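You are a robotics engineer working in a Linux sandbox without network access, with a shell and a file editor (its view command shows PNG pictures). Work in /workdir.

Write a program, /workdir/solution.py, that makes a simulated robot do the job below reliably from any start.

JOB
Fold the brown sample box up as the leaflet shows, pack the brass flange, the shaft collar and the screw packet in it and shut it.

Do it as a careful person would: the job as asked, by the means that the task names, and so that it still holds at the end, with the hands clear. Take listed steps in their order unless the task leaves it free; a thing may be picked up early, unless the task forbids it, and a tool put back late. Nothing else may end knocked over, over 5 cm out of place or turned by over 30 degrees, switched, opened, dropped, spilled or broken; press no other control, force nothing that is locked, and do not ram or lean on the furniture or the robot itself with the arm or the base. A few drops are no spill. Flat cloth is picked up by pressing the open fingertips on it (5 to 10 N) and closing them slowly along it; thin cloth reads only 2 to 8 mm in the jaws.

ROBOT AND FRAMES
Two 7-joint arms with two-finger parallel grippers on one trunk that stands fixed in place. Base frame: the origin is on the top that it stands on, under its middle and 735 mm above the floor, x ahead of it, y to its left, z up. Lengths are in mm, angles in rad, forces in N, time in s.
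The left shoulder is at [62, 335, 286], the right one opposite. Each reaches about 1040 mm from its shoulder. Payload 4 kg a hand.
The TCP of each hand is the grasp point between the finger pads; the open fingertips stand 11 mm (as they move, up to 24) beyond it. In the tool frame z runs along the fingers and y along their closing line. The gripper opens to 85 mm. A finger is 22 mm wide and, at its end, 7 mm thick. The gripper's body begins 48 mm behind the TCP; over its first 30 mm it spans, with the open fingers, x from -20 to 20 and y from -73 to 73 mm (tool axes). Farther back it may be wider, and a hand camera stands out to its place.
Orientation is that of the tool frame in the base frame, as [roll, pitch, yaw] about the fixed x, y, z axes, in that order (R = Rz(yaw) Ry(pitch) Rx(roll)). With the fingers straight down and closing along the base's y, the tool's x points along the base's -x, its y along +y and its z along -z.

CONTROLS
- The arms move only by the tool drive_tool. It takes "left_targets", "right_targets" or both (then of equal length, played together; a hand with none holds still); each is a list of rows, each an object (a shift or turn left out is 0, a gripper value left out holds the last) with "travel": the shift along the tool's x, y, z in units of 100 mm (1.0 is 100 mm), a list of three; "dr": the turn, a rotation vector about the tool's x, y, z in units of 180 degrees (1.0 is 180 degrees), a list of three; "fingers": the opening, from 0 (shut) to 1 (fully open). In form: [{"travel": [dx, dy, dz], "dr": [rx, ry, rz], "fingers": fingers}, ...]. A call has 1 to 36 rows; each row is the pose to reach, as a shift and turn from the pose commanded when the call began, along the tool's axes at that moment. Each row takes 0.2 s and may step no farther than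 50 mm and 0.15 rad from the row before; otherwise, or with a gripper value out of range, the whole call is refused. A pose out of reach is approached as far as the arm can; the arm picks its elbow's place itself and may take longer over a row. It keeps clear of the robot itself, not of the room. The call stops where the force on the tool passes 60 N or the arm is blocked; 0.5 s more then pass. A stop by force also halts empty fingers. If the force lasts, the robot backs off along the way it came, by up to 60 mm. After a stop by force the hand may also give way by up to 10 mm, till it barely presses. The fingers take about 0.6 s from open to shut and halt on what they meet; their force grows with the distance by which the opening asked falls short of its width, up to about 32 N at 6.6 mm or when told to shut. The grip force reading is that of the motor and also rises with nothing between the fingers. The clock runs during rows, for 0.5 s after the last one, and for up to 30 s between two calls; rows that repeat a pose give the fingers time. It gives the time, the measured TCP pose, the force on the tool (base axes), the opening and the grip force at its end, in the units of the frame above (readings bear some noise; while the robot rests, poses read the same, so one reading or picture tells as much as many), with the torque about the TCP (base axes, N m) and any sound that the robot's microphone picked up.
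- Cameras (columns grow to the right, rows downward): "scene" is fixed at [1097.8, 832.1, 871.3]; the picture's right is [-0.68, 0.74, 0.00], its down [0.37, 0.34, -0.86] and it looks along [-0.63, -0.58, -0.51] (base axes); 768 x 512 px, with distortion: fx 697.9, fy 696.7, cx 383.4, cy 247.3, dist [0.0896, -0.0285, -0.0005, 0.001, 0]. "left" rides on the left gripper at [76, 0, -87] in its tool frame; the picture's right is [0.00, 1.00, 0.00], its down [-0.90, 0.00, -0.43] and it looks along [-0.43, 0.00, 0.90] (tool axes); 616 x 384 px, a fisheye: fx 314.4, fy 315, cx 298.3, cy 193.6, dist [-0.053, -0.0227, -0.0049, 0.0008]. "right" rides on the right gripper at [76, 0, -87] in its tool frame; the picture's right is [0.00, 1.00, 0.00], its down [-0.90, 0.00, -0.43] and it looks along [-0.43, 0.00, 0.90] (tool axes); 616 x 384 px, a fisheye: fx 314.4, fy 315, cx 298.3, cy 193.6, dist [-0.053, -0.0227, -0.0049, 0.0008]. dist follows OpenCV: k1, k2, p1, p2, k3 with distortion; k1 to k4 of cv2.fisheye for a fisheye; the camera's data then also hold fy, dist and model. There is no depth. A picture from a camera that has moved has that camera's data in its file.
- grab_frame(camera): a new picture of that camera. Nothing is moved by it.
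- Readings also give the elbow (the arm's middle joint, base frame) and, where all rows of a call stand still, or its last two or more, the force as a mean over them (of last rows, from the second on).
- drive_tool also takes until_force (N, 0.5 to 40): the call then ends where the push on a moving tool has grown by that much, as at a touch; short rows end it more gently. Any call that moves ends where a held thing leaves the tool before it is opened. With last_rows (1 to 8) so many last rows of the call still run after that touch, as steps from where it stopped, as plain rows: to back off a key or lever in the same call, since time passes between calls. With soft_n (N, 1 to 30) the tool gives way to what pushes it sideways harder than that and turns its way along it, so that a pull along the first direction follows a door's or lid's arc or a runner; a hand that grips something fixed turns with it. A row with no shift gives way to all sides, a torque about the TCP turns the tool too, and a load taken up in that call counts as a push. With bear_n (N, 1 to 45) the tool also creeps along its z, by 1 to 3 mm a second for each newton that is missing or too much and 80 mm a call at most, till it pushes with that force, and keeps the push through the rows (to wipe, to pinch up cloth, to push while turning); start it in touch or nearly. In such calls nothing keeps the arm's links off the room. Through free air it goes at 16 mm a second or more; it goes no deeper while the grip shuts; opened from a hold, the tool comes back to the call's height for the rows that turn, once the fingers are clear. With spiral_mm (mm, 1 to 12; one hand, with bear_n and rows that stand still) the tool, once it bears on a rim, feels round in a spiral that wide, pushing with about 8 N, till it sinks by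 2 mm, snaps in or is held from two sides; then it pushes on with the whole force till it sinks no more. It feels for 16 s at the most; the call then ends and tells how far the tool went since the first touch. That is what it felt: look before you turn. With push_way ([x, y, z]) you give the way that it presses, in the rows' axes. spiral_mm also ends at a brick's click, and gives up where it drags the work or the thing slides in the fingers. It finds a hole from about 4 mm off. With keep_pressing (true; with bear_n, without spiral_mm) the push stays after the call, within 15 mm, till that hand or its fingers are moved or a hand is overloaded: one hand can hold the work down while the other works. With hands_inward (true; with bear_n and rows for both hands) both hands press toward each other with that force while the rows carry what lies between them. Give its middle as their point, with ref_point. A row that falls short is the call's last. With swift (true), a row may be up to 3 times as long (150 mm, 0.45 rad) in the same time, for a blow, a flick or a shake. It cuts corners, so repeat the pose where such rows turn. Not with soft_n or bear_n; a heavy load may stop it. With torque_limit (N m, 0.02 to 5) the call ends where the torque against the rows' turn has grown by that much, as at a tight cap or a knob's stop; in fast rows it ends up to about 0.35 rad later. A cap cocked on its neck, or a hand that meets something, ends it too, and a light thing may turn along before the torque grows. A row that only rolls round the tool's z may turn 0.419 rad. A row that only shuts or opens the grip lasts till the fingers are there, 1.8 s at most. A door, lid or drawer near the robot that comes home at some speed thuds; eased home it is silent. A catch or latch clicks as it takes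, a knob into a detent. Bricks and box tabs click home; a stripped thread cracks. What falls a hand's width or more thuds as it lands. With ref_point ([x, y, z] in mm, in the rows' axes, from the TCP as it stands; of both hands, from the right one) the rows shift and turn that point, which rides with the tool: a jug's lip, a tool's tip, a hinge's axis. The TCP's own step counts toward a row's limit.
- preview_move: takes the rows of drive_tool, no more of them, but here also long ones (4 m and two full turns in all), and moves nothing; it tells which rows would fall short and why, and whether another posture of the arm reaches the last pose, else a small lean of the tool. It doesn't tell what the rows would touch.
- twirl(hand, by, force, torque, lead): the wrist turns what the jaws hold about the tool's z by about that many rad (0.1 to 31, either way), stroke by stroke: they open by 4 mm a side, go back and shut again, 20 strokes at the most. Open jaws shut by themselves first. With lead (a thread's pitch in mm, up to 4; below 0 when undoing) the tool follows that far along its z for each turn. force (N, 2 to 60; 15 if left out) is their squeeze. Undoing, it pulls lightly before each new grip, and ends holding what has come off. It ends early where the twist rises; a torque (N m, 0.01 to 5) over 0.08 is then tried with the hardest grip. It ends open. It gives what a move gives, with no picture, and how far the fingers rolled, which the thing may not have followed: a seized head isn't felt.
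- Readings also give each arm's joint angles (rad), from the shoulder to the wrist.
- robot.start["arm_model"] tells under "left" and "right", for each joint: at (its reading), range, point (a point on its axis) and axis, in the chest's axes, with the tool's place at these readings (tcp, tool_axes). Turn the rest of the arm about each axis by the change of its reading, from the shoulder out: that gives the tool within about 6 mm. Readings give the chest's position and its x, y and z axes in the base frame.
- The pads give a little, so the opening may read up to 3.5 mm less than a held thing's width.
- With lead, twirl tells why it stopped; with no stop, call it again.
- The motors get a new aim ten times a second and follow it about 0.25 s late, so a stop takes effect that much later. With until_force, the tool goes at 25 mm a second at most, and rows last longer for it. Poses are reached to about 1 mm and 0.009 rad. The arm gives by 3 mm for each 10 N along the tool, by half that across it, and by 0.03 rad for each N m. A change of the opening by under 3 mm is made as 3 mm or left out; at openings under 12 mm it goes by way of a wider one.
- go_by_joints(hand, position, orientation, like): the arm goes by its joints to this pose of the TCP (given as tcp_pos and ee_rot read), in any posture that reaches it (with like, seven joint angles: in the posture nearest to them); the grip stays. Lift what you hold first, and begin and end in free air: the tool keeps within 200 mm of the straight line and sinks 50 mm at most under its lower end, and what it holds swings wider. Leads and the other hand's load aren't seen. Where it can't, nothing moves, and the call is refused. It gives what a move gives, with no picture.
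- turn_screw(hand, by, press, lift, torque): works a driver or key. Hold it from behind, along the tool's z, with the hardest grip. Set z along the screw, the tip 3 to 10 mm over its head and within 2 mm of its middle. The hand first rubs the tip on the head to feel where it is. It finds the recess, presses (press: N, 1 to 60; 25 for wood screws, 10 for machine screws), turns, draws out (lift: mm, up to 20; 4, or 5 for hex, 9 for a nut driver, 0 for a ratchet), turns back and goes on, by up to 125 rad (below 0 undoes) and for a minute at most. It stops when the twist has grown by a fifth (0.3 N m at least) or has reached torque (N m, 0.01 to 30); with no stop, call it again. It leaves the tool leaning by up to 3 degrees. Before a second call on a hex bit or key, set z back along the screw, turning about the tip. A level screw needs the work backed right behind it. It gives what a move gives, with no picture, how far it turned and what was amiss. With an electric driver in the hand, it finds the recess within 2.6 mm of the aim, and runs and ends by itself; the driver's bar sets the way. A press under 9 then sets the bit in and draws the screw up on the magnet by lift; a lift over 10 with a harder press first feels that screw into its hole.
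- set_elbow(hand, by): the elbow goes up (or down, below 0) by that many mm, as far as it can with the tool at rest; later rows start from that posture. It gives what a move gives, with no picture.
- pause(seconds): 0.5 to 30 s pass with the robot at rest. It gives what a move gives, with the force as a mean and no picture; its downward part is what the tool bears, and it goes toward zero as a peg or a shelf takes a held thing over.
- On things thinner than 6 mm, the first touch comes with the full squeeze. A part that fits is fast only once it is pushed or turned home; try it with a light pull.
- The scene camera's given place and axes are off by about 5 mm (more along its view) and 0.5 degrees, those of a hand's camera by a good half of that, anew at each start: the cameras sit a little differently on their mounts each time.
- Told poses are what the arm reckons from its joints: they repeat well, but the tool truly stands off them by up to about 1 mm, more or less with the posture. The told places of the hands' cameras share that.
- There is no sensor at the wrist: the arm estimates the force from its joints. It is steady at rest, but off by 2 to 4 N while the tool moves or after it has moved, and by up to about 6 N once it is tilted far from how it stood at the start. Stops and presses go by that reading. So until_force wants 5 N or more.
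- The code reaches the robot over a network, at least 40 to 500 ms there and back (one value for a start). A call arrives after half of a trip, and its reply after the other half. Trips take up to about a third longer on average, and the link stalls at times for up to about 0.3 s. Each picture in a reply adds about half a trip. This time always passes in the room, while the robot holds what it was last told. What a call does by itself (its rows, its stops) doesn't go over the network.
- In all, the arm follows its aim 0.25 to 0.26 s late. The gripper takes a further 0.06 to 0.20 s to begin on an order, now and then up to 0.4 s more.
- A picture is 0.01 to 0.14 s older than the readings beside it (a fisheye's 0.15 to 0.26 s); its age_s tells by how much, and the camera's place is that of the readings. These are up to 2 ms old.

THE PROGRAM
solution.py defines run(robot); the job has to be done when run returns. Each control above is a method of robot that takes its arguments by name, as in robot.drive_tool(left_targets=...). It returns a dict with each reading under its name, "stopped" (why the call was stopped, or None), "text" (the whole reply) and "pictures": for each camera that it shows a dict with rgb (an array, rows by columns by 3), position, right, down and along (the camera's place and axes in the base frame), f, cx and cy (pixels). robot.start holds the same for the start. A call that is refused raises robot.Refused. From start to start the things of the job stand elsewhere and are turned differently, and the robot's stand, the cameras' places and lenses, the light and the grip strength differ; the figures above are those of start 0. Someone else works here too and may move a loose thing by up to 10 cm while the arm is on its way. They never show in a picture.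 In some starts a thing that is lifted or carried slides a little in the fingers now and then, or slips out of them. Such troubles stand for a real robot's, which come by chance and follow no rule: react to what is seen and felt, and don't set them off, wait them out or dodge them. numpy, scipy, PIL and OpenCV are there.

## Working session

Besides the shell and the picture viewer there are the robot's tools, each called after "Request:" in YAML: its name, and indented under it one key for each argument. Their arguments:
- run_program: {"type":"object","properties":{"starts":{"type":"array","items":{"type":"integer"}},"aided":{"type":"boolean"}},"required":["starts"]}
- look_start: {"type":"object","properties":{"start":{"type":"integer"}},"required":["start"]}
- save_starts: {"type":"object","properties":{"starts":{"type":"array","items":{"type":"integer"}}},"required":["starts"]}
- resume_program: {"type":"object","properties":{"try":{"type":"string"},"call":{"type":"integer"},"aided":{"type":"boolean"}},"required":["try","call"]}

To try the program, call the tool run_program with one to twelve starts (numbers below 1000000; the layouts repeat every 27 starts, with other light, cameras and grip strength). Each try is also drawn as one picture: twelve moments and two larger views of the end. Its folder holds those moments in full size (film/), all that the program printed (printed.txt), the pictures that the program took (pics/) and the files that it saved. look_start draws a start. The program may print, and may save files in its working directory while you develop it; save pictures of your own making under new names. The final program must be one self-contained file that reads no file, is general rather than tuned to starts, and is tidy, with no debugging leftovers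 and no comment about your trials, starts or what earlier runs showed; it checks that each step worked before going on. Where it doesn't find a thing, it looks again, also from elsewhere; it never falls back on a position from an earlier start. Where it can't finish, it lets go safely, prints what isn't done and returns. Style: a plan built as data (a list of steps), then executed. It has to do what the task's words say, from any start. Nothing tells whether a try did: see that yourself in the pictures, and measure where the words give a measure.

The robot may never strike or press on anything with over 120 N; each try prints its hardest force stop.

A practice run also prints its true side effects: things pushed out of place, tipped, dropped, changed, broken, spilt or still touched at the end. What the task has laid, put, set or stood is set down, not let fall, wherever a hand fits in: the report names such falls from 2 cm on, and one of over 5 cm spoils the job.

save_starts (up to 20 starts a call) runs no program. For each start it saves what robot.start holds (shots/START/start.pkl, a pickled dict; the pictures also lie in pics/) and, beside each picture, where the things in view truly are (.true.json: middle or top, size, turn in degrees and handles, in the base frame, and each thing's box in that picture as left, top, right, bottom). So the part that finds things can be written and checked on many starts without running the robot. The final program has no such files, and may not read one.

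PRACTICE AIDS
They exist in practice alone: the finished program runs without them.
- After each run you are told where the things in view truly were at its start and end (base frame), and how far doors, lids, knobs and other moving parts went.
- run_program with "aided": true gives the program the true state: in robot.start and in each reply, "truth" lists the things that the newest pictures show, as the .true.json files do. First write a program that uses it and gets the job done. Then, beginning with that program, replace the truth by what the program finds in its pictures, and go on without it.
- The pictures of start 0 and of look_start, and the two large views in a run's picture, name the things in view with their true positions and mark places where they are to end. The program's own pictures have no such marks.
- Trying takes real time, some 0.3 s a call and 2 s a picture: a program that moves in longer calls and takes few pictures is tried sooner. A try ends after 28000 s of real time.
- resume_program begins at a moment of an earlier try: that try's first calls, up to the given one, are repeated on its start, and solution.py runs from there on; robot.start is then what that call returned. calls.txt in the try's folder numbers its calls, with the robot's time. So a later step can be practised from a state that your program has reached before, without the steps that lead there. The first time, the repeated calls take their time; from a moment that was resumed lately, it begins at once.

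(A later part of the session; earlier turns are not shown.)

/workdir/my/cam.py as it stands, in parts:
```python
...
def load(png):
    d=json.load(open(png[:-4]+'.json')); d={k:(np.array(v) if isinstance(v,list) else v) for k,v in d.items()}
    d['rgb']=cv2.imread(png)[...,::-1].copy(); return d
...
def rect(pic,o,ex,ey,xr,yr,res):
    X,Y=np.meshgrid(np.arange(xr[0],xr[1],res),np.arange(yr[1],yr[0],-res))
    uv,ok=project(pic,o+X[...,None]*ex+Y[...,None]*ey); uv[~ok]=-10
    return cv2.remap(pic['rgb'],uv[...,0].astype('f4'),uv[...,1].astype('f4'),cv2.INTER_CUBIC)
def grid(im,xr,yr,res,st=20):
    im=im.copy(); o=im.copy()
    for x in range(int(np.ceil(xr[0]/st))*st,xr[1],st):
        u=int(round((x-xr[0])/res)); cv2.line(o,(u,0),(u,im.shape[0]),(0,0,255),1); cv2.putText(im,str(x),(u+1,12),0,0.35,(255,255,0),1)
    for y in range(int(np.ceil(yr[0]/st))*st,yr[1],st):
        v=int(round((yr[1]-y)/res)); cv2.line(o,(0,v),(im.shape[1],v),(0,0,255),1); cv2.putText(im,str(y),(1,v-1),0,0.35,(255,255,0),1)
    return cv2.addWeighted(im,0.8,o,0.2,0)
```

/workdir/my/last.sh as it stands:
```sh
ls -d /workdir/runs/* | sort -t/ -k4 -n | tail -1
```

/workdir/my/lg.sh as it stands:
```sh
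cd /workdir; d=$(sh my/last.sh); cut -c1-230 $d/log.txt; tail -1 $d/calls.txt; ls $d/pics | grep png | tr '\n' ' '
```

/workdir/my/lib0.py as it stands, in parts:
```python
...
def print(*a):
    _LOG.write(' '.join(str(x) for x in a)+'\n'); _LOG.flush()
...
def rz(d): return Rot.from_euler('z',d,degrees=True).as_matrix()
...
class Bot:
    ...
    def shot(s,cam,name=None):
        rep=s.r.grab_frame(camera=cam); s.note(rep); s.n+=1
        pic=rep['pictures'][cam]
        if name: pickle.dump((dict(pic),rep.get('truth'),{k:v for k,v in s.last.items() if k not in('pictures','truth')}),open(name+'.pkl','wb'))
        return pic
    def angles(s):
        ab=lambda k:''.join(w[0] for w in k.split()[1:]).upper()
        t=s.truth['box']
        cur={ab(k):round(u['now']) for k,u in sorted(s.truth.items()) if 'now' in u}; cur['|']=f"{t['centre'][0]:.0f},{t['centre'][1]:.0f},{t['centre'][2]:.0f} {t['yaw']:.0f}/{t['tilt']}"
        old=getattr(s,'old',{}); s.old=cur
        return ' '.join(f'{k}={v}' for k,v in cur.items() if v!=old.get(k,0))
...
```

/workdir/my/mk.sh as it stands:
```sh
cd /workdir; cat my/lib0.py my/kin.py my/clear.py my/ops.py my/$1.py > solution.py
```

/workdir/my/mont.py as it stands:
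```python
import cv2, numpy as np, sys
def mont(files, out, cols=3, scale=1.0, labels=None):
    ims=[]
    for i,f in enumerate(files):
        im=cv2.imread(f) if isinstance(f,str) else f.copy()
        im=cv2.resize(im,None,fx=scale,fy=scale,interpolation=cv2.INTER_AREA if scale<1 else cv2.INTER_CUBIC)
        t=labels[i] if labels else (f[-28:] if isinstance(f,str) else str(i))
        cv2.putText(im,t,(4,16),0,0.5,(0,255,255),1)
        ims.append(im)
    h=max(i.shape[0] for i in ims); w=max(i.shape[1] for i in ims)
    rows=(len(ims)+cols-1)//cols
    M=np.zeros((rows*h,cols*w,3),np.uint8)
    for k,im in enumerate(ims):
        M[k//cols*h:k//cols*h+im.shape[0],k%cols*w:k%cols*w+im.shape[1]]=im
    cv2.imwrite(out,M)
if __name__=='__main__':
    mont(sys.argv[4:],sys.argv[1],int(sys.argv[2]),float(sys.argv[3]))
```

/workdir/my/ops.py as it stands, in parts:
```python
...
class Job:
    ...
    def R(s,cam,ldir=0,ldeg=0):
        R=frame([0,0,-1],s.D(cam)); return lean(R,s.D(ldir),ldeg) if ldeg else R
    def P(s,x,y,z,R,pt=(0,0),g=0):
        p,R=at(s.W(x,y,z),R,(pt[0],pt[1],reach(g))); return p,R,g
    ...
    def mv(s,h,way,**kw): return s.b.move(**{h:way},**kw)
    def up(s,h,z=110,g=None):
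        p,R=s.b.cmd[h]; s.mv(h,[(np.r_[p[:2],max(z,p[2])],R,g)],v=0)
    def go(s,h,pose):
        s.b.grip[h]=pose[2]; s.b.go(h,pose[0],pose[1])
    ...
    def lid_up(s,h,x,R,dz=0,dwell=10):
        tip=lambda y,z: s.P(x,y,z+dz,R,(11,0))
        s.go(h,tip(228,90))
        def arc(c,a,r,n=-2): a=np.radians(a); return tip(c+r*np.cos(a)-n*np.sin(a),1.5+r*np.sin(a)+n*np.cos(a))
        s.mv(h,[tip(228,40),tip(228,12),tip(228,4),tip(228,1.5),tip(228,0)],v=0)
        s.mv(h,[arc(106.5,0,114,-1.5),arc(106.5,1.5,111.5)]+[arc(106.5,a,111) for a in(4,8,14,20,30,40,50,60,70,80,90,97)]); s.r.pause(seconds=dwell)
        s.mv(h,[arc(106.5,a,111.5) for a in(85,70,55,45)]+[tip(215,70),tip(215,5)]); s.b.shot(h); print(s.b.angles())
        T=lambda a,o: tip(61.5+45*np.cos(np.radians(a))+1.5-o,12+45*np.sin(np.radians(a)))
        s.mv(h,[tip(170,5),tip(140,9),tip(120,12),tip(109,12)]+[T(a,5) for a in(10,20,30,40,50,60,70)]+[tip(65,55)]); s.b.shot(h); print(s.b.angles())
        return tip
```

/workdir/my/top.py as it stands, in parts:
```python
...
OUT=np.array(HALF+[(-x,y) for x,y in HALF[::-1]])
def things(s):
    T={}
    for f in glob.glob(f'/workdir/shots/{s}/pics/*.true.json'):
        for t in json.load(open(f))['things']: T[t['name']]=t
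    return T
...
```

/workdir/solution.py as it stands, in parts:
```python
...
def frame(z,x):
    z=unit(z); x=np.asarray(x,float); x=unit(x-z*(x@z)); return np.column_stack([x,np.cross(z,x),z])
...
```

```bash
cd /workdir; cut -c1-200 runs/042_start20/log.txt | tail -12; tail -12 runs/042_start20/calls.txt | cut -c1-150
```

```text
#165 l [-30.1 266.4  23.8] err [-0.1  4.9  0.5]  F [-2 10  2]    IW=88 LBE=89 LLW=96 LS=90 LF=1 RBE=88 RLW=103 RS=90 WT=92 |=136,0,2 -90/0
#166 l [-29.3 233.4  57.6] err [0.7 0.9 1.1]  F [-1  3  2]  c23  LF=86 |=135,-1,2 -90/0
#167 l [-29.8 208.9  45.4]   F [0 2 2]  c7  LF=138
#169 l [-29.1 255.1  93.8]   F [0 1 2]    LF=77
#175 r [78.   9.4 42.5]   F [ 1 -1  1] o3   FW=89 |=136,-1,2 -90/0
#176 r [-69.6 176.   42.4]   F [0 2 0] o3   |=235,60,2 0/0
#177 r [-69.6 176.1  42.4]   F [0 2 0] o26   
RFE=90
#182 r [-40.3 -70.4  69.1] err [-0.3  0.9 -5.7]  F [-1 -1 21]    FW=90
#184 l [ 35.9 248.8  55.1] err [-0.3  9.8 30.1] rot 1.7 F [1 1 0]   ['stopped in row 5 (left hand): the force on the tool passed its limit at 63 N (the readings are from after the stop); the commanded
173 475.7 s drive_tool
174 477.1 s drive_tool
175 478.6 s drive_tool
176 483.2 s drive_tool
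177 485.1 s drive_tool
178 486.6 s drive_tool
179 487.1 s grab_frame
180 494.9 s drive_tool
181 496.0 s drive_tool
182 497.6 s drive_tool
183 500.5 s drive_tool
184 502.3 s drive_tool
```

```bash
cd /workdir; python3 - <<'E'
s=open('my/ops.py').read()
s=s.replace("s.go(h,tip(228,90))","s.go(h,tip(242,90))").replace("s.mv(h,[tip(228,40),tip(228,12),tip(228,4),tip(228,1.5),tip(228,0)],v=0)","s.mv(h,[tip(242,40),tip(242,12),tip(238,4),tip(232,1.5),tip(226,0)],v=0)")
open('my/ops.py','w').write(s)
E
cat > my/e23.py <<'E'
BASE=182
def run(robot):
    j=Job(robot); b=j.b; j.c=np.array([235,60,0]); j.B=rz(0); b.O,b.B=j.c,j.B
    h='left'; tip=j.lid_up(h,30,j.R(-90,0,15),1.8)
    for w in([(58,54),(52,54)],[(46,54),(40,55)],[(32,54),(24,52)],[(15,49),(5,47)],[(-15,45),(-25,44)]):
        j.mv(h,[tip(*p) for p in w]); b.shot(h); print(b.angles())
    j.mv(h,[tip(-15,120)]); b.shot(h); print(b.angles())
    j.up('right',150); j.r.pause(seconds=20); b.shot(h); print(b.angles())
E
sh my/mk.sh e23
```

```text
(no output)
```

Request:
resume_program:
  try: "042_start20"
  call: 182
  aided: true

```text
start 20: the program ran to its end; ended at 560 s after 23 calls; force stops 0; side effects: none; picture: runs/043_start20/film.png
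truly, at the start (base frame, mm): brown sample box middle [234.0, -3.0, 2.0], turned 85.0 degrees; brass flange middle [256.0, -243.0, 9.0], turned 132.0 degrees; brown sample box inside top [232.0, -3.0, 3.0], turned 85.0 degrees; shaft collar middle [142.0, -176.0, 9.0], turned -160.0 degrees; screw packet middle [85.0, 182.0, 9.0], turned 123.0 degrees; brown sample box right front ear middle [329.0, 87.0, 2.0], turned to -0.0 degrees (shut 90.0, open 0.0); brown sample box inner wall middle [369.0, -16.0, 2.0], turned to -0.0 degrees (shut 90.0, open 0.0); brown sample box wall top middle [344.0, -13.0, 2.0], turned to -0.0 degrees (shut 90.0, open 0.0); brown sample box front wall middle [318.0, -11.0, 2.0], turned to -0.0 degrees (shut 90.0, open 0.0); brown sample box right side middle [243.0, 95.0, 2.0], turned to -0.0 degrees (shut 90.0, open 0.0); brown sample box left front ear middle [311.0, -110.0, 2.0], turned to -0.0 degrees (shut 90.0, open 0.0); brown sample box right back ear middle [160.0, 103.0, 2.0], turned to 0.0 degrees (shut 90.0, open 0.0); brown sample box left side middle [225.0, -102.0, 2.0], turned to -0.0 degrees (shut 90.0, open 0.0); brown sample box back wall middle [150.0, 4.0, 2.0], turned to -0.0 degrees (shut 90.0, open 0.0); brown sample box left back ear middle [142.0, -94.0, 2.0], turned to 0.0 degrees (shut 90.0, open 0.0); brown sample box right lid wing middle [77.0, 100.0, 2.0], turned to 0.0 degrees (shut 90.0, open 0.0)
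truly, at the end (base frame, mm): brown sample box middle [240.0, 54.0, 2.0], turned -6.0 degrees; brass flange middle [256.0, -243.0, 9.0], turned 132.0 degrees; shaft collar middle [91.0, -162.0, 9.0], turned -161.0 degrees; screw packet middle [85.0, 182.0, 9.0], turned 123.0 degrees; brown sample box lid middle [241.0, 61.0, 48.0], turned to 91.5 degrees (shut 90.0, open 0.0); brown sample box wall top middle [234.0, -4.0, 46.0], turned to 91.4 degrees (shut 90.0, open 0.0); brown sample box lid flap middle [235.0, 4.0, 31.0], turned to 87.8 degrees (shut 90.0, open 0.0); brown sample box right lid wing middle [309.0, 52.0, 32.0], turned to 102.4 degrees (shut 90.0, open 0.0); brown sample box front wall middle [234.0, -7.0, 24.0], turned to 89.3 degrees (shut 90.0, open 0.0); brown sample box inner wall middle [235.0, 0.0, 24.0], turned to 87.7 degrees (shut 90.0, open 0.0); brown sample box right side middle [317.0, 47.0, 24.0], turned to 89.6 degrees (shut 90.0, open 0.0); brown sample box back wall middle [246.0, 117.0, 24.0], turned to 87.1 degrees (shut 90.0, open 0.0); brown sample box left side middle [164.0, 62.0, 24.0], turned to 89.6 degrees (shut 90.0, open 0.0)
truly, parts that move: brown sample box right front ear turns from 90 (shut) to 0 (open) degrees: -0 at the start, -0 to 90.5 on the way, 90.5 at the end; brown sample box inner wall turns from 90 (shut) to 0 (open) degrees: -0 at the start, -0 to 87.7 on the way, 87.7 at the end; brown sample box wall top turns from 90 (shut) to 0 (open) degrees: -0 at the start, -0 to 91.6 on the way, 91.4 at the end; brown sample box front wall turns from 90 (shut) to 0 (open) degrees: -0 at the start, -0 to 90.6 on the way, 89.3 at the end; brown sample box right side turns from 90 (shut) to 0 (open) degrees: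 -0 at the start, -0 to 89.7 on the way, 89.6 at the end; brown sample box left front ear turns from 90 (shut) to 0 (open) degrees: -0 at the start, -0 to -0 on the way, -0 at the end; brown sample box right back ear turns from 90 (shut) to 0 (open) degrees: 0 at the start, 0 to 104.8 on the way, 89.4 at the end; brown sample box left side turns from 90 (shut) to 0 (open) degrees: -0 at the start, -0 to 89.7 on the way, 89.6 at the end
```

```bash
cd /workdir; sh my/lg.sh
```

```text
#185 l [ 36.2 106.5 139.2] err [-0.   0.5  2.3]  F [2 0 2]    FW=90 IW=88 LBE=89 LLW=96 LS=90 L=95 LF=82 RBE=88 RLW=103 RS=90 WT=92 |=235,59,2 -1/0
#187 l [ 35.8 226.7  30.3]   F [2 0 1]    LBE=88 L=47 LF=78 WT=91 |=236,60,2 -1/0

#189 l [35.4 77.3 81.2] err [-0.8  1.3  1.2]  F [3 3 2]    BW=70 LBE=94 L=60 LF=77 RBE=89 |=236,59,2 -1/0
RFE=90
#191 l [36.  63.9 80.5] err [-0.2  0.9  1.5]  F [0 2 3]    BW=82 LBE=92 LLW=95 L=64

#193 l [36.5 52.8 81.4] err [0.3 1.8 1.4]  F [0 6 3]    BW=91 LBE=90 L=61 LF=84 RBE=90 |=237,59,2 -1/0

#195 l [40.4 41.7 82.4] err [4.2 6.7 5.4]  F [ 9 15 13]    LBE=98 LF=86 RBE=98 |=239,53,1 -5/0
FW=91 LBE=105 L=66 LF=99 RBE=105
#197 l [35.7 17.3 75.1] err [-0.5  1.3  3.1]  F [1 4 6]    BW=90 LBE=90 L=85 LF=98 RBE=90
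LF=97
#199 l [ 35.7 -13.3  70.6] err [-0.5  0.7  1.6]  F [1 1 2]    BW=89 L=92 LF=88 RLW=102 |=240,54,2 -6/0

#201 l [ 35.7  -3.7 146.8] err [-0.5  0.3  1.8]  F [2 1 1]    LBE=89 RBE=89
BW=87
FW=89
205 559.8 s grab_frame
229_left.png 232_left.png 234_left.png 236_left.png 238_left.png 240_left.png 242_left.png 244_left.png 248_left.png 
```

```bash
cd /workdir
d=runs/043_start20; python3 my/mont.py my/m1.png 3 0.7 $d/pics/234_left.png $d/pics/238_left.png $d/pics/240_left.png $d/pics/242_left.png $d/pics/244_left.png $d/pics/248_left.png
```

```text
(no output)
```

View /workdir/my/m1.png

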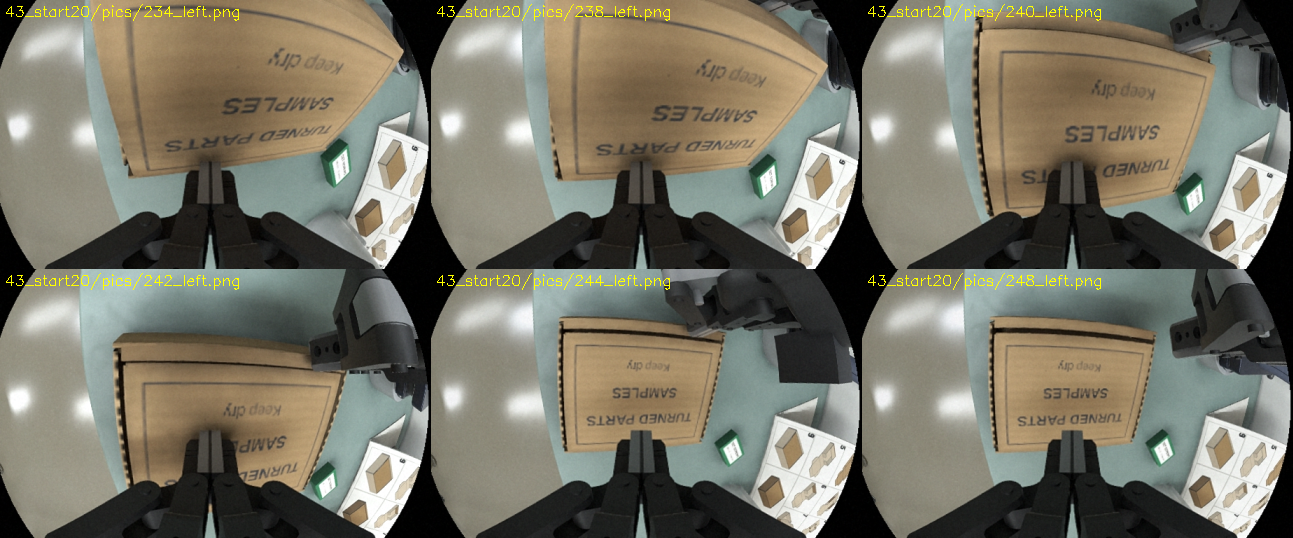

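```bash
cd /workdir; cat my/cam.py my/top.py my/off.py; python3 - <<'E'
import cv2,numpy as np
ims=[]
for s in range(27):
    im=cv2.imread(f'shots/{s}/pics/000_scene.png')[130:400,130:490]
    im=cv2.resize(im,None,fx=.62,fy=.62,interpolation=cv2.INTER_AREA)
    cv2.putText(im,str(s),(3,14),0,.5,(0,255,255),1); ims.append(im)
ims.append(ims[0]*0)
cv2.imwrite('my/m1.png',np.vstack([np.hstack(ims[i:i+7]) for i in range(0,28,7)]))
E
```

```text
import numpy as np, cv2, json
def load(png):
    d=json.load(open(png[:-4]+'.json')); d={k:(np.array(v) if isinstance(v,list) else v) for k,v in d.items()}
    d['rgb']=cv2.imread(png)[...,::-1].copy(); return d
def project(pic,P):
    d=np.asarray(P,float)-pic['position']
    x,y,z=d@pic['right'],d@pic['down'],d@pic['along']; k=pic['dist']
    if pic['model']=='fisheye':
        r=np.hypot(x,y)+1e-9; t=np.arctan2(r,z); t2=t*t
        s=t*(1+t2*(k[0]+t2*(k[1]+t2*(k[2]+t2*k[3]))))/r; a,b=x*s,y*s; ok=t<1.15
    else:
        zz=np.maximum(z,1e-6); x,y=x/zz,y/zz; r2=x*x+y*y; s=1+r2*(k[0]+r2*(k[1]+r2*k[4]))
        a=x*s+2*k[2]*x*y+k[3]*(r2+2*x*x); b=y*s+k[2]*(r2+2*y*y)+2*k[3]*x*y; ok=(z>0)&(r2<1)
    return np.stack([pic['cx']+pic['f']*a,pic['cy']+pic['fy']*b],-1),ok
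def rect(pic,o,ex,ey,xr,yr,res):
    X,Y=np.meshgrid(np.arange(xr[0],xr[1],res),np.arange(yr[1],yr[0],-res))
    uv,ok=project(pic,o+X[...,None]*ex+Y[...,None]*ey); uv[~ok]=-10
    return cv2.remap(pic['rgb'],uv[...,0].astype('f4'),uv[...,1].astype('f4'),cv2.INTER_CUBIC)
def grid(im,xr,yr,res,st=20):
    im=im.copy(); o=im.copy()
    for x in range(int(np.ceil(xr[0]/st))*st,xr[1],st):
        u=int(round((x-xr[0])/res)); cv2.line(o,(u,0),(u,im.shape[0]),(0,0,255),1); cv2.putText(im,str(x),(u+1,12),0,0.35,(255,255,0),1)
    for y in range(int(np.ceil(yr[0]/st))*st,yr[1],st):
        v=int(round((yr[1]-y)/res)); cv2.line(o,(0,v),(im.shape[1],v),(0,0,255),1); cv2.putText(im,str(y),(1,v-1),0,0.35,(255,255,0),1)
    return cv2.addWeighted(im,0.8,o,0.2,0)
import json,glob,numpy as np,cv2,sys
from mont import mont
HALF=[(0,-157),(25,-157),(25,-160),(58,-160),(58,-157),(71,-157),(74,-113),(77.5,-106),(79.5,-117),(119.5,-117),(121,-58),(121,58),(119.5,111),(79.5,111),(72.5,113),(80,115),(92,126),(102,140),(109,154),(109,198),(72.5,213),(66.5,219.5),(56,257),(0,257)]
OUT=np.array(HALF+[(-x,y) for x,y in HALF[::-1]])
def things(s):
    T={}
    for f in glob.glob(f'/workdir/shots/{s}/pics/*.true.json'):
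        for t in json.load(open(f))['things']: T[t['name']]=t
    return T
def R(a): a=np.radians(a); return np.array([[np.cos(a),-np.sin(a)],[np.sin(a),np.cos(a)]])
def px(P): P=np.atleast_2d(P); return np.c_[(520-P[:,1])*.33,(560-P[:,0])*.33].round().astype(np.int32)
if __name__=='__main__':
  ims=[]
  for s in range(27):
    T=things(s); im=np.full((250,350,3),40,np.uint8)
    for c,r in(((60,330),46),((60,-330),46),((0,0),45)): cv2.circle(im,tuple(px(c)[0].tolist()),int(r*.33),(200,200,200),-1)
    for c in((62,335),(62,-335)): cv2.circle(im,tuple(px(c)[0].tolist()),int(240*.33),(70,70,70),1)
    cv2.polylines(im,[px([(300,-500),(300,500)])],0,(60,90,60))
    for n,t in T.items():
        if 'size' not in t or 'centre' not in t: continue
        c=np.array(t['centre'][:2])
        if n=='brown sample box':
            cv2.polylines(im,[px(OUT@R(t['yaw']).T+c)],1,(90,160,220)); cv2.polylines(im,[px(np.array([(-76,-61),(76,-61),(76,61),(-76,61)])@R(t['yaw']).T+c)],1,(90,160,220))
        else:
            q=np.array([(-1,-1),(1,-1),(1,1),(-1,1)])*np.array(t['size'][:2])/2
            cv2.polylines(im,[px(q@R(t['yaw']).T+c)],1,{'brass flange':(0,220,255),'shaft collar':(255,200,200),'screw packet':(0,255,0)}.get(n,(255,100,255)))
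    print(s,T['brown sample box']['centre'][:2] if 'brown sample box' in T else None,T.get('brown sample box',{}).get('yaw'),[(n,t['centre'],t['size'],t['yaw']) for n,t in T.items() if 'size' in t and 'centre' in t and n.split()[0] not in('brown','brass','shaft','screw')])
    ims.append(im)
  mont(ims,'/workdir/my/a.png',5)
import os,sys,pickle
os.chdir('/tmp')
src=''.join(open('/workdir/my/'+f).read() for f in('lib0.py','kin.py','clear.py','ops.py'))
import builtins
exec(src); print=builtins.print
S=pickle.load(open('/workdir/shots/20/start.pkl','rb'))
ARM={h:Arm(S,h) for h in('left','right')}
class J(Job):
    def __init__(s,c,yaw): s.c=np.r_[c,0.]; s.B=rz(yaw)
def bd(h,P):
    q=ARM[h].solve(P[0],P[1]); return None if q is None else body(ARM[h],q,P[2])
def cl(PL,PR):
    L,R=bd('left',PL),bd('right',PR)
    return None if L is None or R is None else round(min(sdf(L,R['pts']),sdf(R,L['pts'])))
```

View /workdir/my/m1.png

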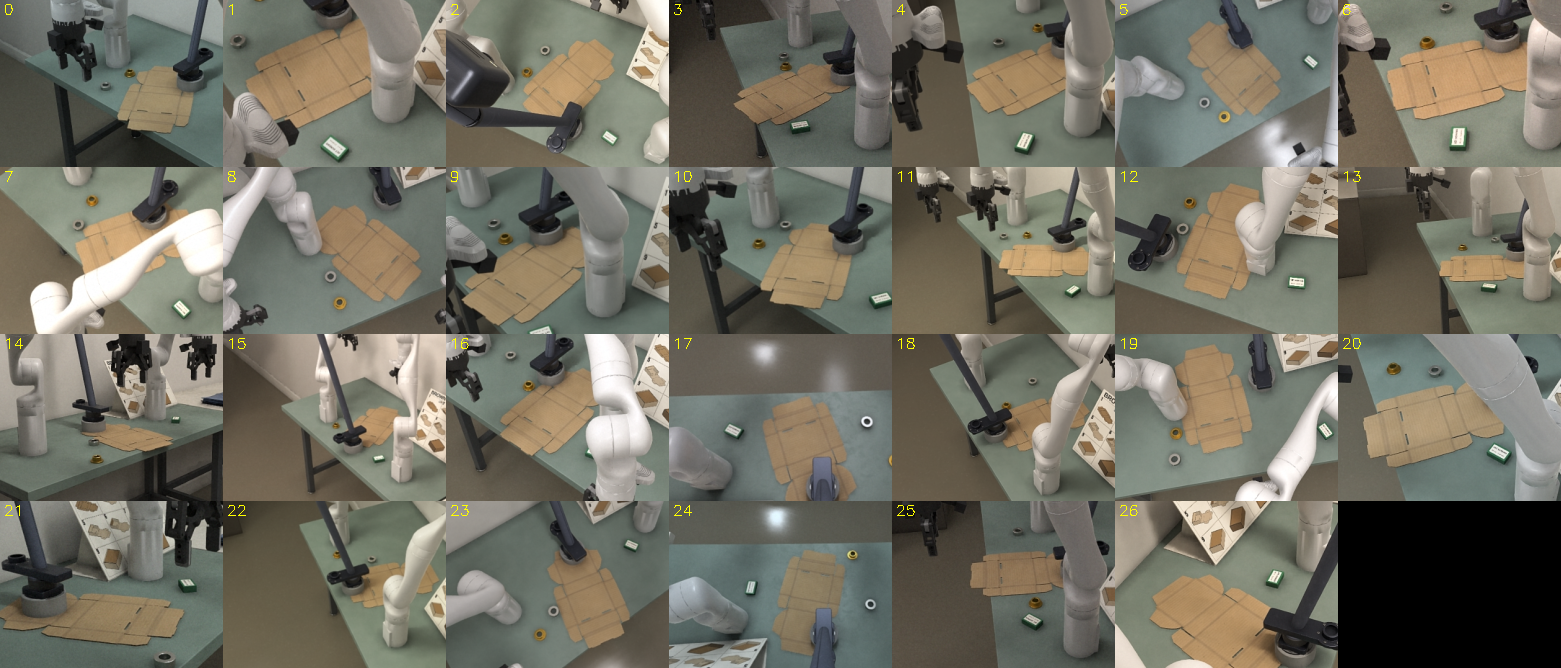

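```bash
cd /workdir/my; cat > t1.py <<'E'
import numpy as np,cv2,sys
from cam import *; from top import things,OUT,R
ims=[]
for s in [2,12,15,18,22,26]:
    row=[]
    for c in('scene','right'):
        p=load(f'../shots/{s}/pics/000_{c}.png')
        im=rect(p,np.zeros(3),np.array([0,-1.,0]),np.array([1.,0,0]),(-350,650),(-200,650),2.6)
        im=grid(im,(-350,650),(-200,650),2.6,100); cv2.putText(im,str(s),(3,40),0,.7,(255,0,255),2); row.append(im[...,::-1])
    ims.append(np.hstack(row))
cv2.imwrite('m1.png',np.vstack([np.hstack(ims[i:i+2]) for i in(0,2,4)]))
E
python3 t1.py; python3 - <<'E'
import sys; sys.path.insert(0,'/workdir/my')
from top import *
for s in range(27):
    T=things(s); b=T.get('brown sample box')
    if not b: print(s,'-'); continue
    c=np.array(b['centre'][:2]); o=[]
    for n in('brass flange','shaft collar','screw packet'):
        o.append(tuple(int(v) for v in T[n]['centre'][:2]) if n in T else None)
    print(s,c.astype(int),int(b['yaw']),o,[(n,t['centre'][:2]) for n,t in T.items() if n.split()[0] not in('brown','brass','shaft','screw')])
E
```

```text
0 [169 -12] 122 [(93, -225), (222, -222), (59, 241)] []
1 [155 136] 82 [(124, -198), (256, -75), (233, 341)] []
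2 [140 100] -108 [(140, 266), (258, 243), (27, -156)] [('leaflet', [364.0, -336.0])]
3 [227  26] 111 [(173, -150), (159, -221), (236, 214)] []
4 [178 102] 110 [(58, -161), (216, -102), (224, 360)] []
5 [138 -71] 105 [(256, -202), (173, -244), (225, 199)] []
6 [181  64] 82 [(194, -85), (86, -210), (244, 263)] []
7 [147   6] 65 [(101, -209), (205, -166), (182, 304)] []
8 [ 204 -133] 116 [(309, -309), (211, -305), (282, 153)] []
9 [155 114] 99 [(104, -68), (92, -152), (243, 309)] []
10 [170 -23] 117 [(177, -236), (44, -241), (155, 224)] []
11 [156  25] 55 [(90, -173), (191, -219), (161, 295)] []
12 [  57 -186] -88 [(186, -14), (81, -37), (23, -464)] [('leaflet', [319.0, -558.0])]
13 [193  44] 75 [(202, -171), (33, -203), (211, 239)] []
14 [211  14] 83 [(303, -251), (155, -135), (175, 335)] []
15 [180  85] -64 [(43, 232), (143, 271), (43, -165)] []
16 [149 122] 91 [(89, -27), (17, -191), (171, 336)] []
17 [157  59] 108 [(77, -240), (213, -161), (199, 295)] []
18 [167 -32] -94 [(112, 118), (292, 191), (99, -224)] [('leaflet', [361.0, -432.0])]
19 [  82 -190] 95 [(155, -334), (251, -346), (238, 190)] []
20 [234  -3] 85 [(256, -243), (142, -176), (85, 182)] []
21 [151  53] 109 [(304, -223), (366, -55), (210, 301)] []
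22 [132 -32] -97 [(8, 232), (147, 130), (98, -224)] [('leaflet', [338.0, -448.0])]
23 [211 -60] 77 [(200, -281), (158, -194), (114, 215)] []
24 [193  45] 78 [(331, -127), (108, -179), (186, 287)] []
25 [196 -46] 87 [(157, 131), (162, -300), (180, 217)] []
26 [168  -1] -108 [(12, 110), (89, 166), (134, -212)] [('leaflet', [403.0, -424.0])]
```

View /workdir/my/m1.png

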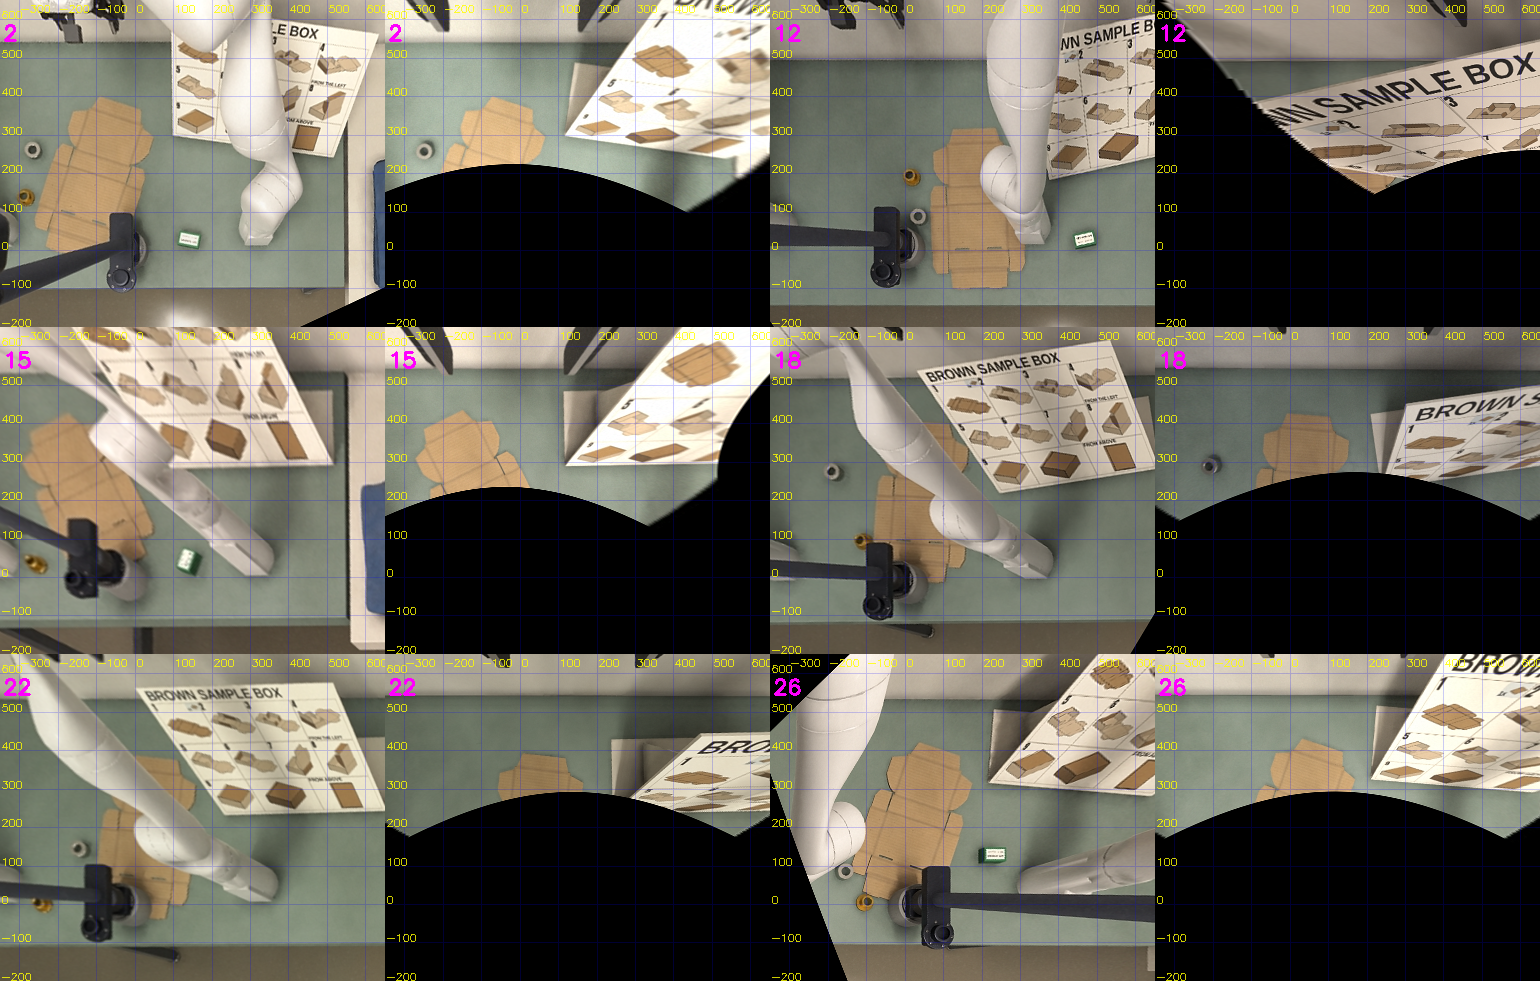

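```bash
cd /workdir/my; python3 - <<'E'
import pickle,numpy as np
from top import *
np.set_printoptions(precision=2,suppress=True,linewidth=170)
S=pickle.load(open('../shots/20/start.pkl','rb'))
print([k for k in S]); m=S['arm_model']['left']; print(np.array(m['range']).tolist()); P=np.array(m['point']); print(P, np.linalg.norm(np.diff(P,axis=0),axis=1), np.linalg.norm(P[3]-P[1]),np.linalg.norm(P[5]-P[3]),np.linalg.norm(m['tcp']-P[5])); print(np.array(m['axis']),m['at'])
print({k:(v if k!='rgb' else v.shape) for k,v in S['pictures']['left'].items()})
sz=set()
for s in range(27):
    S=pickle.load(open(f'../shots/{s}/start.pkl','rb')); T=things(s)
    for n,t in T.items():
        if 'size' in t: sz.add((n,tuple(t['size'])))
    if s in(0,1,2,3,5,8,12,15,18,19,22,26): print(s,np.array(S['left_tcp_pos']).round(),np.array(S['right_tcp_pos']).round(),S['right_ee_rot'],S['chest position'],T.get('leaflet',{}).get('centre'),T.get('leaflet',{}).get('yaw'),T.get('leaflet',{}).get('tilt'))
print(sorted(sz))
E
```

```text
['stopped', 'text', 't', 'left_tcp_pos', 'left_ee_rot', 'left_wrist_force', 'left_ft_torque', 'left_opening', 'left_gripper_force', 'left_joint angles', 'left_elbow', 'right_tcp_pos', 'right_ee_rot', 'right_wrist_force', 'right_ft_torque', 'right_opening', 'right_gripper_force', 'right_joint angles', 'right_elbow', 'chest position', 'chest axes', 'pictures', 'arm_model']
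[[-3.05433, 3.05433], [-2.19911, 2.19911], [-3.05433, 3.05433], [0.03491, 2.53073], [-3.05433, 3.05433], [-2.04204, 2.04204], [-3.05433, 3.05433]]
[[  60.   330.  -128.3]
 [  61.4  335.2    0. ]
 [ 151.3  317.6  189.5]
 [ 235.7  288.9  380.2]
 [ 377.1  155.3  305.1]
 [ 450.7   89.8  266.3]
 [ 450.4   89.7   98.8]] [128.41 210.48 210.51 208.53 105.89 167.5 ] 420.8042537807811 314.3867363614438 309.5004038769578
[[ 0.    0.   -1.  ]
 [ 0.26  0.97  0.  ]
 [ 0.42 -0.11  0.9 ]
 [ 0.6   0.78 -0.18]
 [ 0.7  -0.62 -0.37]
 [ 0.66  0.75 -0.  ]
 [-0.    0.   -1.  ]] [0.2625, 0.44925, -0.42848, 1.53886, 0.19443, 1.1973, 2.41746]
{'position': array([374.2,  89.6, 329. ]), 'right': array([0., 1., 0.]), 'down': array([ 0.9 , -0.  ,  0.43]), 'along': array([ 0.43, -0.  , -0.9 ]), 'f': 314.4, 'cx': 298.3, 'cy': 193.6, 'fy': 315.0, 'dist': array([-0.05, -0.02, -0.  ,  0.  ]), 'model': 'fisheye', 'age_s': 0.246, 'rgb': (384, 616, 3)}
0 [541.  47. 324.] [ 557. -455.  256.] [-3.141, 0.0, 3.142] [0.0, 0.1, 285.9] None None None
1 [434. 467. 316.] [376.  22. 332.] [-3.141, 0.0, 3.14] [0.0, -0.2, 286.0] None None None
2 [362. 534. 341.] [376.  14. 309.] [3.141, 0.0, 3.14] [0.1, -0.1, 285.8] [364.0, -336.0, 133.0] -98.0 0
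3 [446. 112. 318.] [ 505. -202.  272.] [-3.142, 0.002, -3.141] [-0.1, -0.0, 285.9] None None None
5 [543. -28. 280.] [ 443. -442.  293.] [-3.142, 0.0, 3.141] [0.1, -0.1, 285.8] None None None
8 [542. -30. 300.] [ 365. -566.  341.] [3.141, -0.002, 3.14] [-0.3, -0.1, 285.8] None None None
12 [370. -67. 267.] [ 408. -632.  282.] [3.14, -0.002, -3.141] [-0.1, 0.0, 285.7] [319.0, -558.0, 133.0] -78.0 0
15 [422. 623. 261.] [374.  38. 241.] [3.141, 0.0, -3.14] [-0.2, -0.2, 285.9] None None None
18 [427. 171. 342.] [ 427. -170.  318.] [3.14, -0.002, 3.14] [-0.0, -0.1, 286.0] [361.0, -432.0, 133.0] -82.0 0
19 [538. -73. 315.] [ 427. -619.  258.] [-3.142, 0.0, -3.142] [-0.0, -0.1, 285.7] None None None
22 [459. 292. 286.] [ 440. -135.  292.] [3.141, 0.002, -3.14] [0.0, -0.2, 286.0] [338.0, -448.0, 133.0] -89.0 0
26 [481. 253. 277.] [ 444. -116.  306.] [-3.142, 0.0, -3.142] [-0.0, 0.0, 285.6] [403.0, -424.0, 133.0] -94.0 0
[('brass flange', (44.0, 44.0, 18.0)), ('brown sample box', (153.0, 123.0, 3.0)), ('brown sample box inside', (126.0, 86.0)), ('leaflet', (420.0, 193.0, 265.0)), ('screw packet', (55.0, 36.0, 18.0)), ('shaft collar', (40.0, 40.0, 17.0))]
```

```bash
mkdir -p /workdir/src; cd /workdir/src; cat > a_head.py <<'E'
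"""Fold the brown sample box, pack the flange, the collar and the screw packet, and shut it.

Lengths are in mm, angles in degrees. The box frame has its origin under the middle of the box's
floor, x toward one side wall and y toward the lid. Every fold is written down as hand strokes in
that frame; the box is then placed where both arms can make these strokes.
"""
from collections import namedtuple
from itertools import product

import cv2
import numpy as np
from scipy import ndimage, sparse
from scipy.optimize import least_squares
from scipy.sparse.csgraph import dijkstra
from scipy.spatial.transform import Rotation

HANDS = ("left", "right")
OTHER = {"left": "right", "right": "left"}
UP = np.array([0.0, 0.0, 1.0])


class Trouble(Exception):
    """Something did not go as meant; the step may be tried again."""


# ---------------------------------------------------------------------------------- geometry

Pose = namedtuple("Pose", "p R gap")  # TCP, tool axes, opening of the fingers


def sin(deg):
    return np.sin(np.radians(deg))


def cos(deg):
    return np.cos(np.radians(deg))


def wrap(deg):
    return (deg + 180) % 360 - 180


def heading(deg):
    return np.stack([cos(deg), sin(deg), np.zeros_like(deg, float)], -1)


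def azimuth(v):
    return np.degrees(np.arctan2(v[..., 1], v[..., 0]))


def norm(v):
    return np.linalg.norm(v, axis=-1)


def turn(vector):
    """Rotation matrix of a rotation vector in degrees."""
    return Rotation.from_rotvec(np.radians(vector)).as_matrix()


def placed(points, place):
    """Box-frame points (n, 3) in the base frame, for one place (x, y, yaw) or an array of them."""
    place = np.asarray(place, float)[..., None, :]
    c, s = cos(place[..., 2]), sin(place[..., 2])
    x, y, z = np.asarray(points, float).T
    return np.stack([place[..., 0] + c * x - s * y, place[..., 1] + s * x + c * y, z + 0 * c], -1)


def carried(pose, place):
    """A box-frame pose in the base frame."""
    return Pose(placed([pose.p], place)[0], turn(UP * place[2]) @ pose.R, pose.gap)


def aim(camera, toward=0.0, lean=0.0):
    """Tool axes with the fingers down, the camera to one side and the wrist leaning to another."""
    upright = np.column_stack([heading(camera), heading(camera - 90), -UP])
    return turn(heading(toward + 90) * lean) @ upright


def finger_reach(gap):
    """How far the fingertips stand beyond the TCP."""
    return 24 - 13 * (gap / 85) ** 2.2


def tip(x, y, z, R, edge=(0, 0), gap=0.0):
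    """The pose that puts a point of the fingertips' end plane (edge: its tool x, y) at x, y, z."""
    return Pose(np.array([x, y, z], float) - R @ [edge[0], edge[1], finger_reach(gap)], R, gap)


def raised(pose, by):
    return pose._replace(p=pose.p + UP * by)


def tip_height(pose):
    return pose.p[2] + pose.R[2, 2] * finger_reach(pose.gap)


def mirrored(pose):
    flip = np.diag([-1.0, 1, 1])
    return Pose(flip @ pose.p, flip @ pose.R @ np.diag([1.0, -1, 1]), pose.gap)


def grid(*axes):
    return np.stack(np.meshgrid(*axes, indexing="ij"), -1).astype(float)

E
cat > b_arm.py <<'E'

# -------------------------------------------------------------------------------------- arms

SHOULDER = {"left": np.array([60.0, 330, 286]), "right": np.array([60.0, -330, 286])}
UPPER_ARM, FOREARM, WRIST_TO_TCP = 421.0, 314.0, 309.5
NEAREST_WRIST, FARTHEST_WRIST, MOST_ROLL = 252.0, 700.0, 155.0


def wrist_of(pose):
    return pose.p - WRIST_TO_TCP * pose.R[:, 2]


def forearm_of(hand, wrist):
    """Direction from the raised elbow to the wrist, and the elbow's axis."""
    span = wrist - SHOULDER[hand]
    length = norm(span)
    bend = np.arccos(np.clip((FOREARM**2 + length**2 - UPPER_ARM**2) / (2 * FOREARM * length), -1, 1))
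    slope = (np.arcsin(span[..., 2] / length) - bend)[..., None]
    return np.cos(slope) * heading(azimuth(span)) + np.sin(slope) * UP, heading(azimuth(span) + 90)


def reach_margin(hand, wrist, camera, fingers):
    """How far (about in mm) the arm stays from its limits; camera, fingers: the tool's x and z."""
    def dot(a, b):
        return (a * b).sum(-1)

    length = norm(wrist - SHOULDER[hand])
    along, axis = forearm_of(hand, wrist)
    outward = np.cross(axis, along) * -1
    straight = camera - (dot(camera, along) / (1 + dot(fingers, along)))[..., None] * (along + fingers)
    twist = np.degrees(np.arctan2(dot(straight, axis), dot(straight, outward)))
    bend = np.degrees(np.arccos(np.clip(dot(fingers, along), -1, 1)))
    swivel = np.degrees(np.arctan2(-dot(fingers, axis), np.abs(dot(fingers, outward))))
    roll = np.maximum(np.abs(twist), np.abs(twist - swivel * np.minimum(1, bend / 20)))
    behind = np.abs(azimuth(wrist - SHOULDER[hand]))
    return np.min([length - NEAREST_WRIST, FARTHEST_WRIST - length, MOST_ROLL - roll, 108 - bend,
                   160 - behind], 0)


def hand_balls(pose):
    """Balls (x, y, z, radius) that cover the hand up to the wrist."""
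    half, end = pose.gap / 2, finger_reach(pose.gap)
    balls = [(0, 0, -62, 26), (0, 0, -105, 39), (0, 0, -150, 41), (0, 0, -200, 41), (0, 0, -250, 44),
             (0, 0, -WRIST_TO_TCP, 58), (-40, 0, -101, 23), (80, 0, -101, 26), (48, 0, -112, 15)]
    for s in (-1, 1):
        balls += [(0, s * (half + 3), end - 8, 10), (0, s * (half + 4), end - 25, 12),
                  (0, s * (half + 13), end - 46, 20), (0, s * (41 + half / 4), -50, 24),
                  (57, s * 22, -153, 26)]
    balls = np.array(balls, float)
    balls[:, :3] = pose.p + balls[:, :3] @ pose.R.T
    return balls


def arm_balls(hand, pose):
    wrist = wrist_of(pose)
    elbow = wrist - FOREARM * forearm_of(hand, wrist)[0]
    links = np.r_[np.linspace(wrist, elbow, 7)[1:], np.linspace(elbow, SHOULDER[hand], 8)[1:-1]]
    return np.r_[hand_balls(pose), np.c_[links, np.full(len(links), 52.0)]]


def ball_gap(a, b):
    return (norm(a[:, None, :3] - b[:, :3]) - a[:, None, 3] - b[:, 3]).min()


def glide(hand, start, goal):
    """Poses from start to goal that swing the wrist round the shoulder and never wind it up."""
    def numbers(pose):
        span = wrist_of(pose) - SHOULDER[hand]
        tilt = np.cross(-UP, pose.R[:, 2])
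        tilt *= np.degrees(np.arccos(np.clip(-pose.R[2, 2], -1, 1))) / max(norm(tilt), 1e-9)
        camera = azimuth((turn(-tilt) @ pose.R)[:, 0])
        bearing = azimuth(span)
        return np.r_[bearing, norm(span[:2]), pose.p[2], wrap(camera - bearing),
                     (turn(-UP * bearing) @ tilt)[:2]]

    a, b = numbers(start), numbers(goal)
    change = np.abs(b - a)
    count = max(np.radians(change[0]) * max(a[1], b[1]) + change[1] + change[2],
                5.5 * (abs(b[0] + b[3] - a[0] - a[3]) + norm(change[4:]))) / 46
    poses = []
    for bearing, radius, z, roll, *tilt in np.linspace(a, b, int(count) + 2)[1:]:
        R = turn(UP * bearing) @ turn([*tilt, 0]) @ aim(roll)
        wrist = SHOULDER[hand] + radius * heading(bearing)
        poses.append(Pose(np.r_[(wrist + WRIST_TO_TCP * R[:, 2])[:2], z], R, goal.gap))
    return poses


class Arms:
    """Moves the hands and keeps track of what they were last told."""

    def __init__(self, robot):
        self.robot, self.reply, self.heard = robot, robot.start, ""
        self.told = {hand: self.measured(hand) for hand in HANDS}

    def measured(self, hand):
        axes = Rotation.from_euler("xyz", self.reply[hand + "_ee_rot"]).as_matrix()
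        gap = float(np.clip(self.reply[hand + "_opening"], 0, 85))
        return Pose(np.array(self.reply[hand + "_tcp_pos"], float), axes, gap)

    def move(self, hand, poses, step=46.0, **options):
        """Straight lines through the poses, in rows of at most step mm."""
        rows, last = [], self.told[hand]
        for pose in poses:
            spin = Rotation.from_matrix(last.R.T @ pose.R).as_rotvec(degrees=True)
            count = int(np.ceil(max(norm(pose.p - last.p) / step, norm(spin) / 8.5, 1) - 1e-6))
            for part in np.arange(1, count + 1) / count:
                rows.append(Pose(last.p + (pose.p - last.p) * part, last.R @ turn(spin * part), pose.gap))
            last = pose
        for first in range(0, len(rows), 36):
            self.drive(hand, rows[first:first + 36], options)

    def drive(self, hand, rows, options):
        start = self.told[hand]
        targets = [{"travel": (start.R.T @ (row.p - start.p) / 100).tolist(),
                    "dr": (Rotation.from_matrix(start.R.T @ row.R).as_rotvec() / np.pi).tolist(),
                    "fingers": float(np.clip(row.gap / 85, 0, 1))} for row in rows]
        try:
            self.reply = self.robot.drive_tool(**{hand + "_targets": targets}, **options)
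        except self.robot.Refused as refusal:
            raise Trouble(f"a move of the {hand} hand was refused: {refusal}")
        self.heard += "".join(line for line in self.reply["text"].split("\n") if "heard" in line)
        reached = self.measured(hand)._replace(gap=rows[-1].gap)
        short = "short by" in self.reply["text"]
        self.told[hand] = reached if self.reply["stopped"] or short or options else rows[-1]
        if self.reply["stopped"]:
            raise Trouble(f"the {hand} hand was stopped: {self.reply['stopped']}")

    def grip(self, hand, gap):
        self.move(hand, [self.told[hand]._replace(gap=gap)])
        return self.reply[hand + "_opening"]

    def press(self, hand, force):
        """Bear straight down and keep that push until this hand is moved."""
        pose = self.told[hand]
        self.move(hand, [pose] * 3, bear_n=force, keep_pressing=True, push_way=(pose.R.T @ -UP).tolist())

    def wait(self, seconds):
        self.reply = self.robot.pause(seconds=seconds)

    def picture(self, camera):
        return self.robot.grab_frame(camera=camera)["pictures"][camera]

E
cat > s1.py <<'E'
import pickle
def run(robot):
    A=Arms(robot); out=[]
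    def shot(c):
        r=robot.grab_frame(camera=c); out.append((c,dict(r['pictures'][c]),r.get('truth'),dict(A.told)))
    for h in HANDS:
        p=A.told[h]; A.move(h,[raised(p,max(0,330-p.p[2]))])
    for h,s in(('left',1),('right',-1)):
        A.move(h,glide(h,A.told[h],Pose(np.array([300,s*500,320.]),aim(s*70),85))); shot(h)
    shot('scene')
    for h,s in(('left',1),('right',-1)):
        A.move(h,glide(h,A.told[h],Pose(np.array([320,s*150,320.]),aim(0),85))); shot(h)
        print(h,A.reply[h+'_joint angles'],A.reply[h+'_elbow'],wrist_of(A.told[h])-FOREARM*forearm_of(h,wrist_of(A.told[h]))[0],A.measured(h).p)
    pickle.dump(out,open('survey.pkl','wb'))
E
cat a_head.py b_arm.py s1.py > ../solution.py
```

```text
(no output)
```

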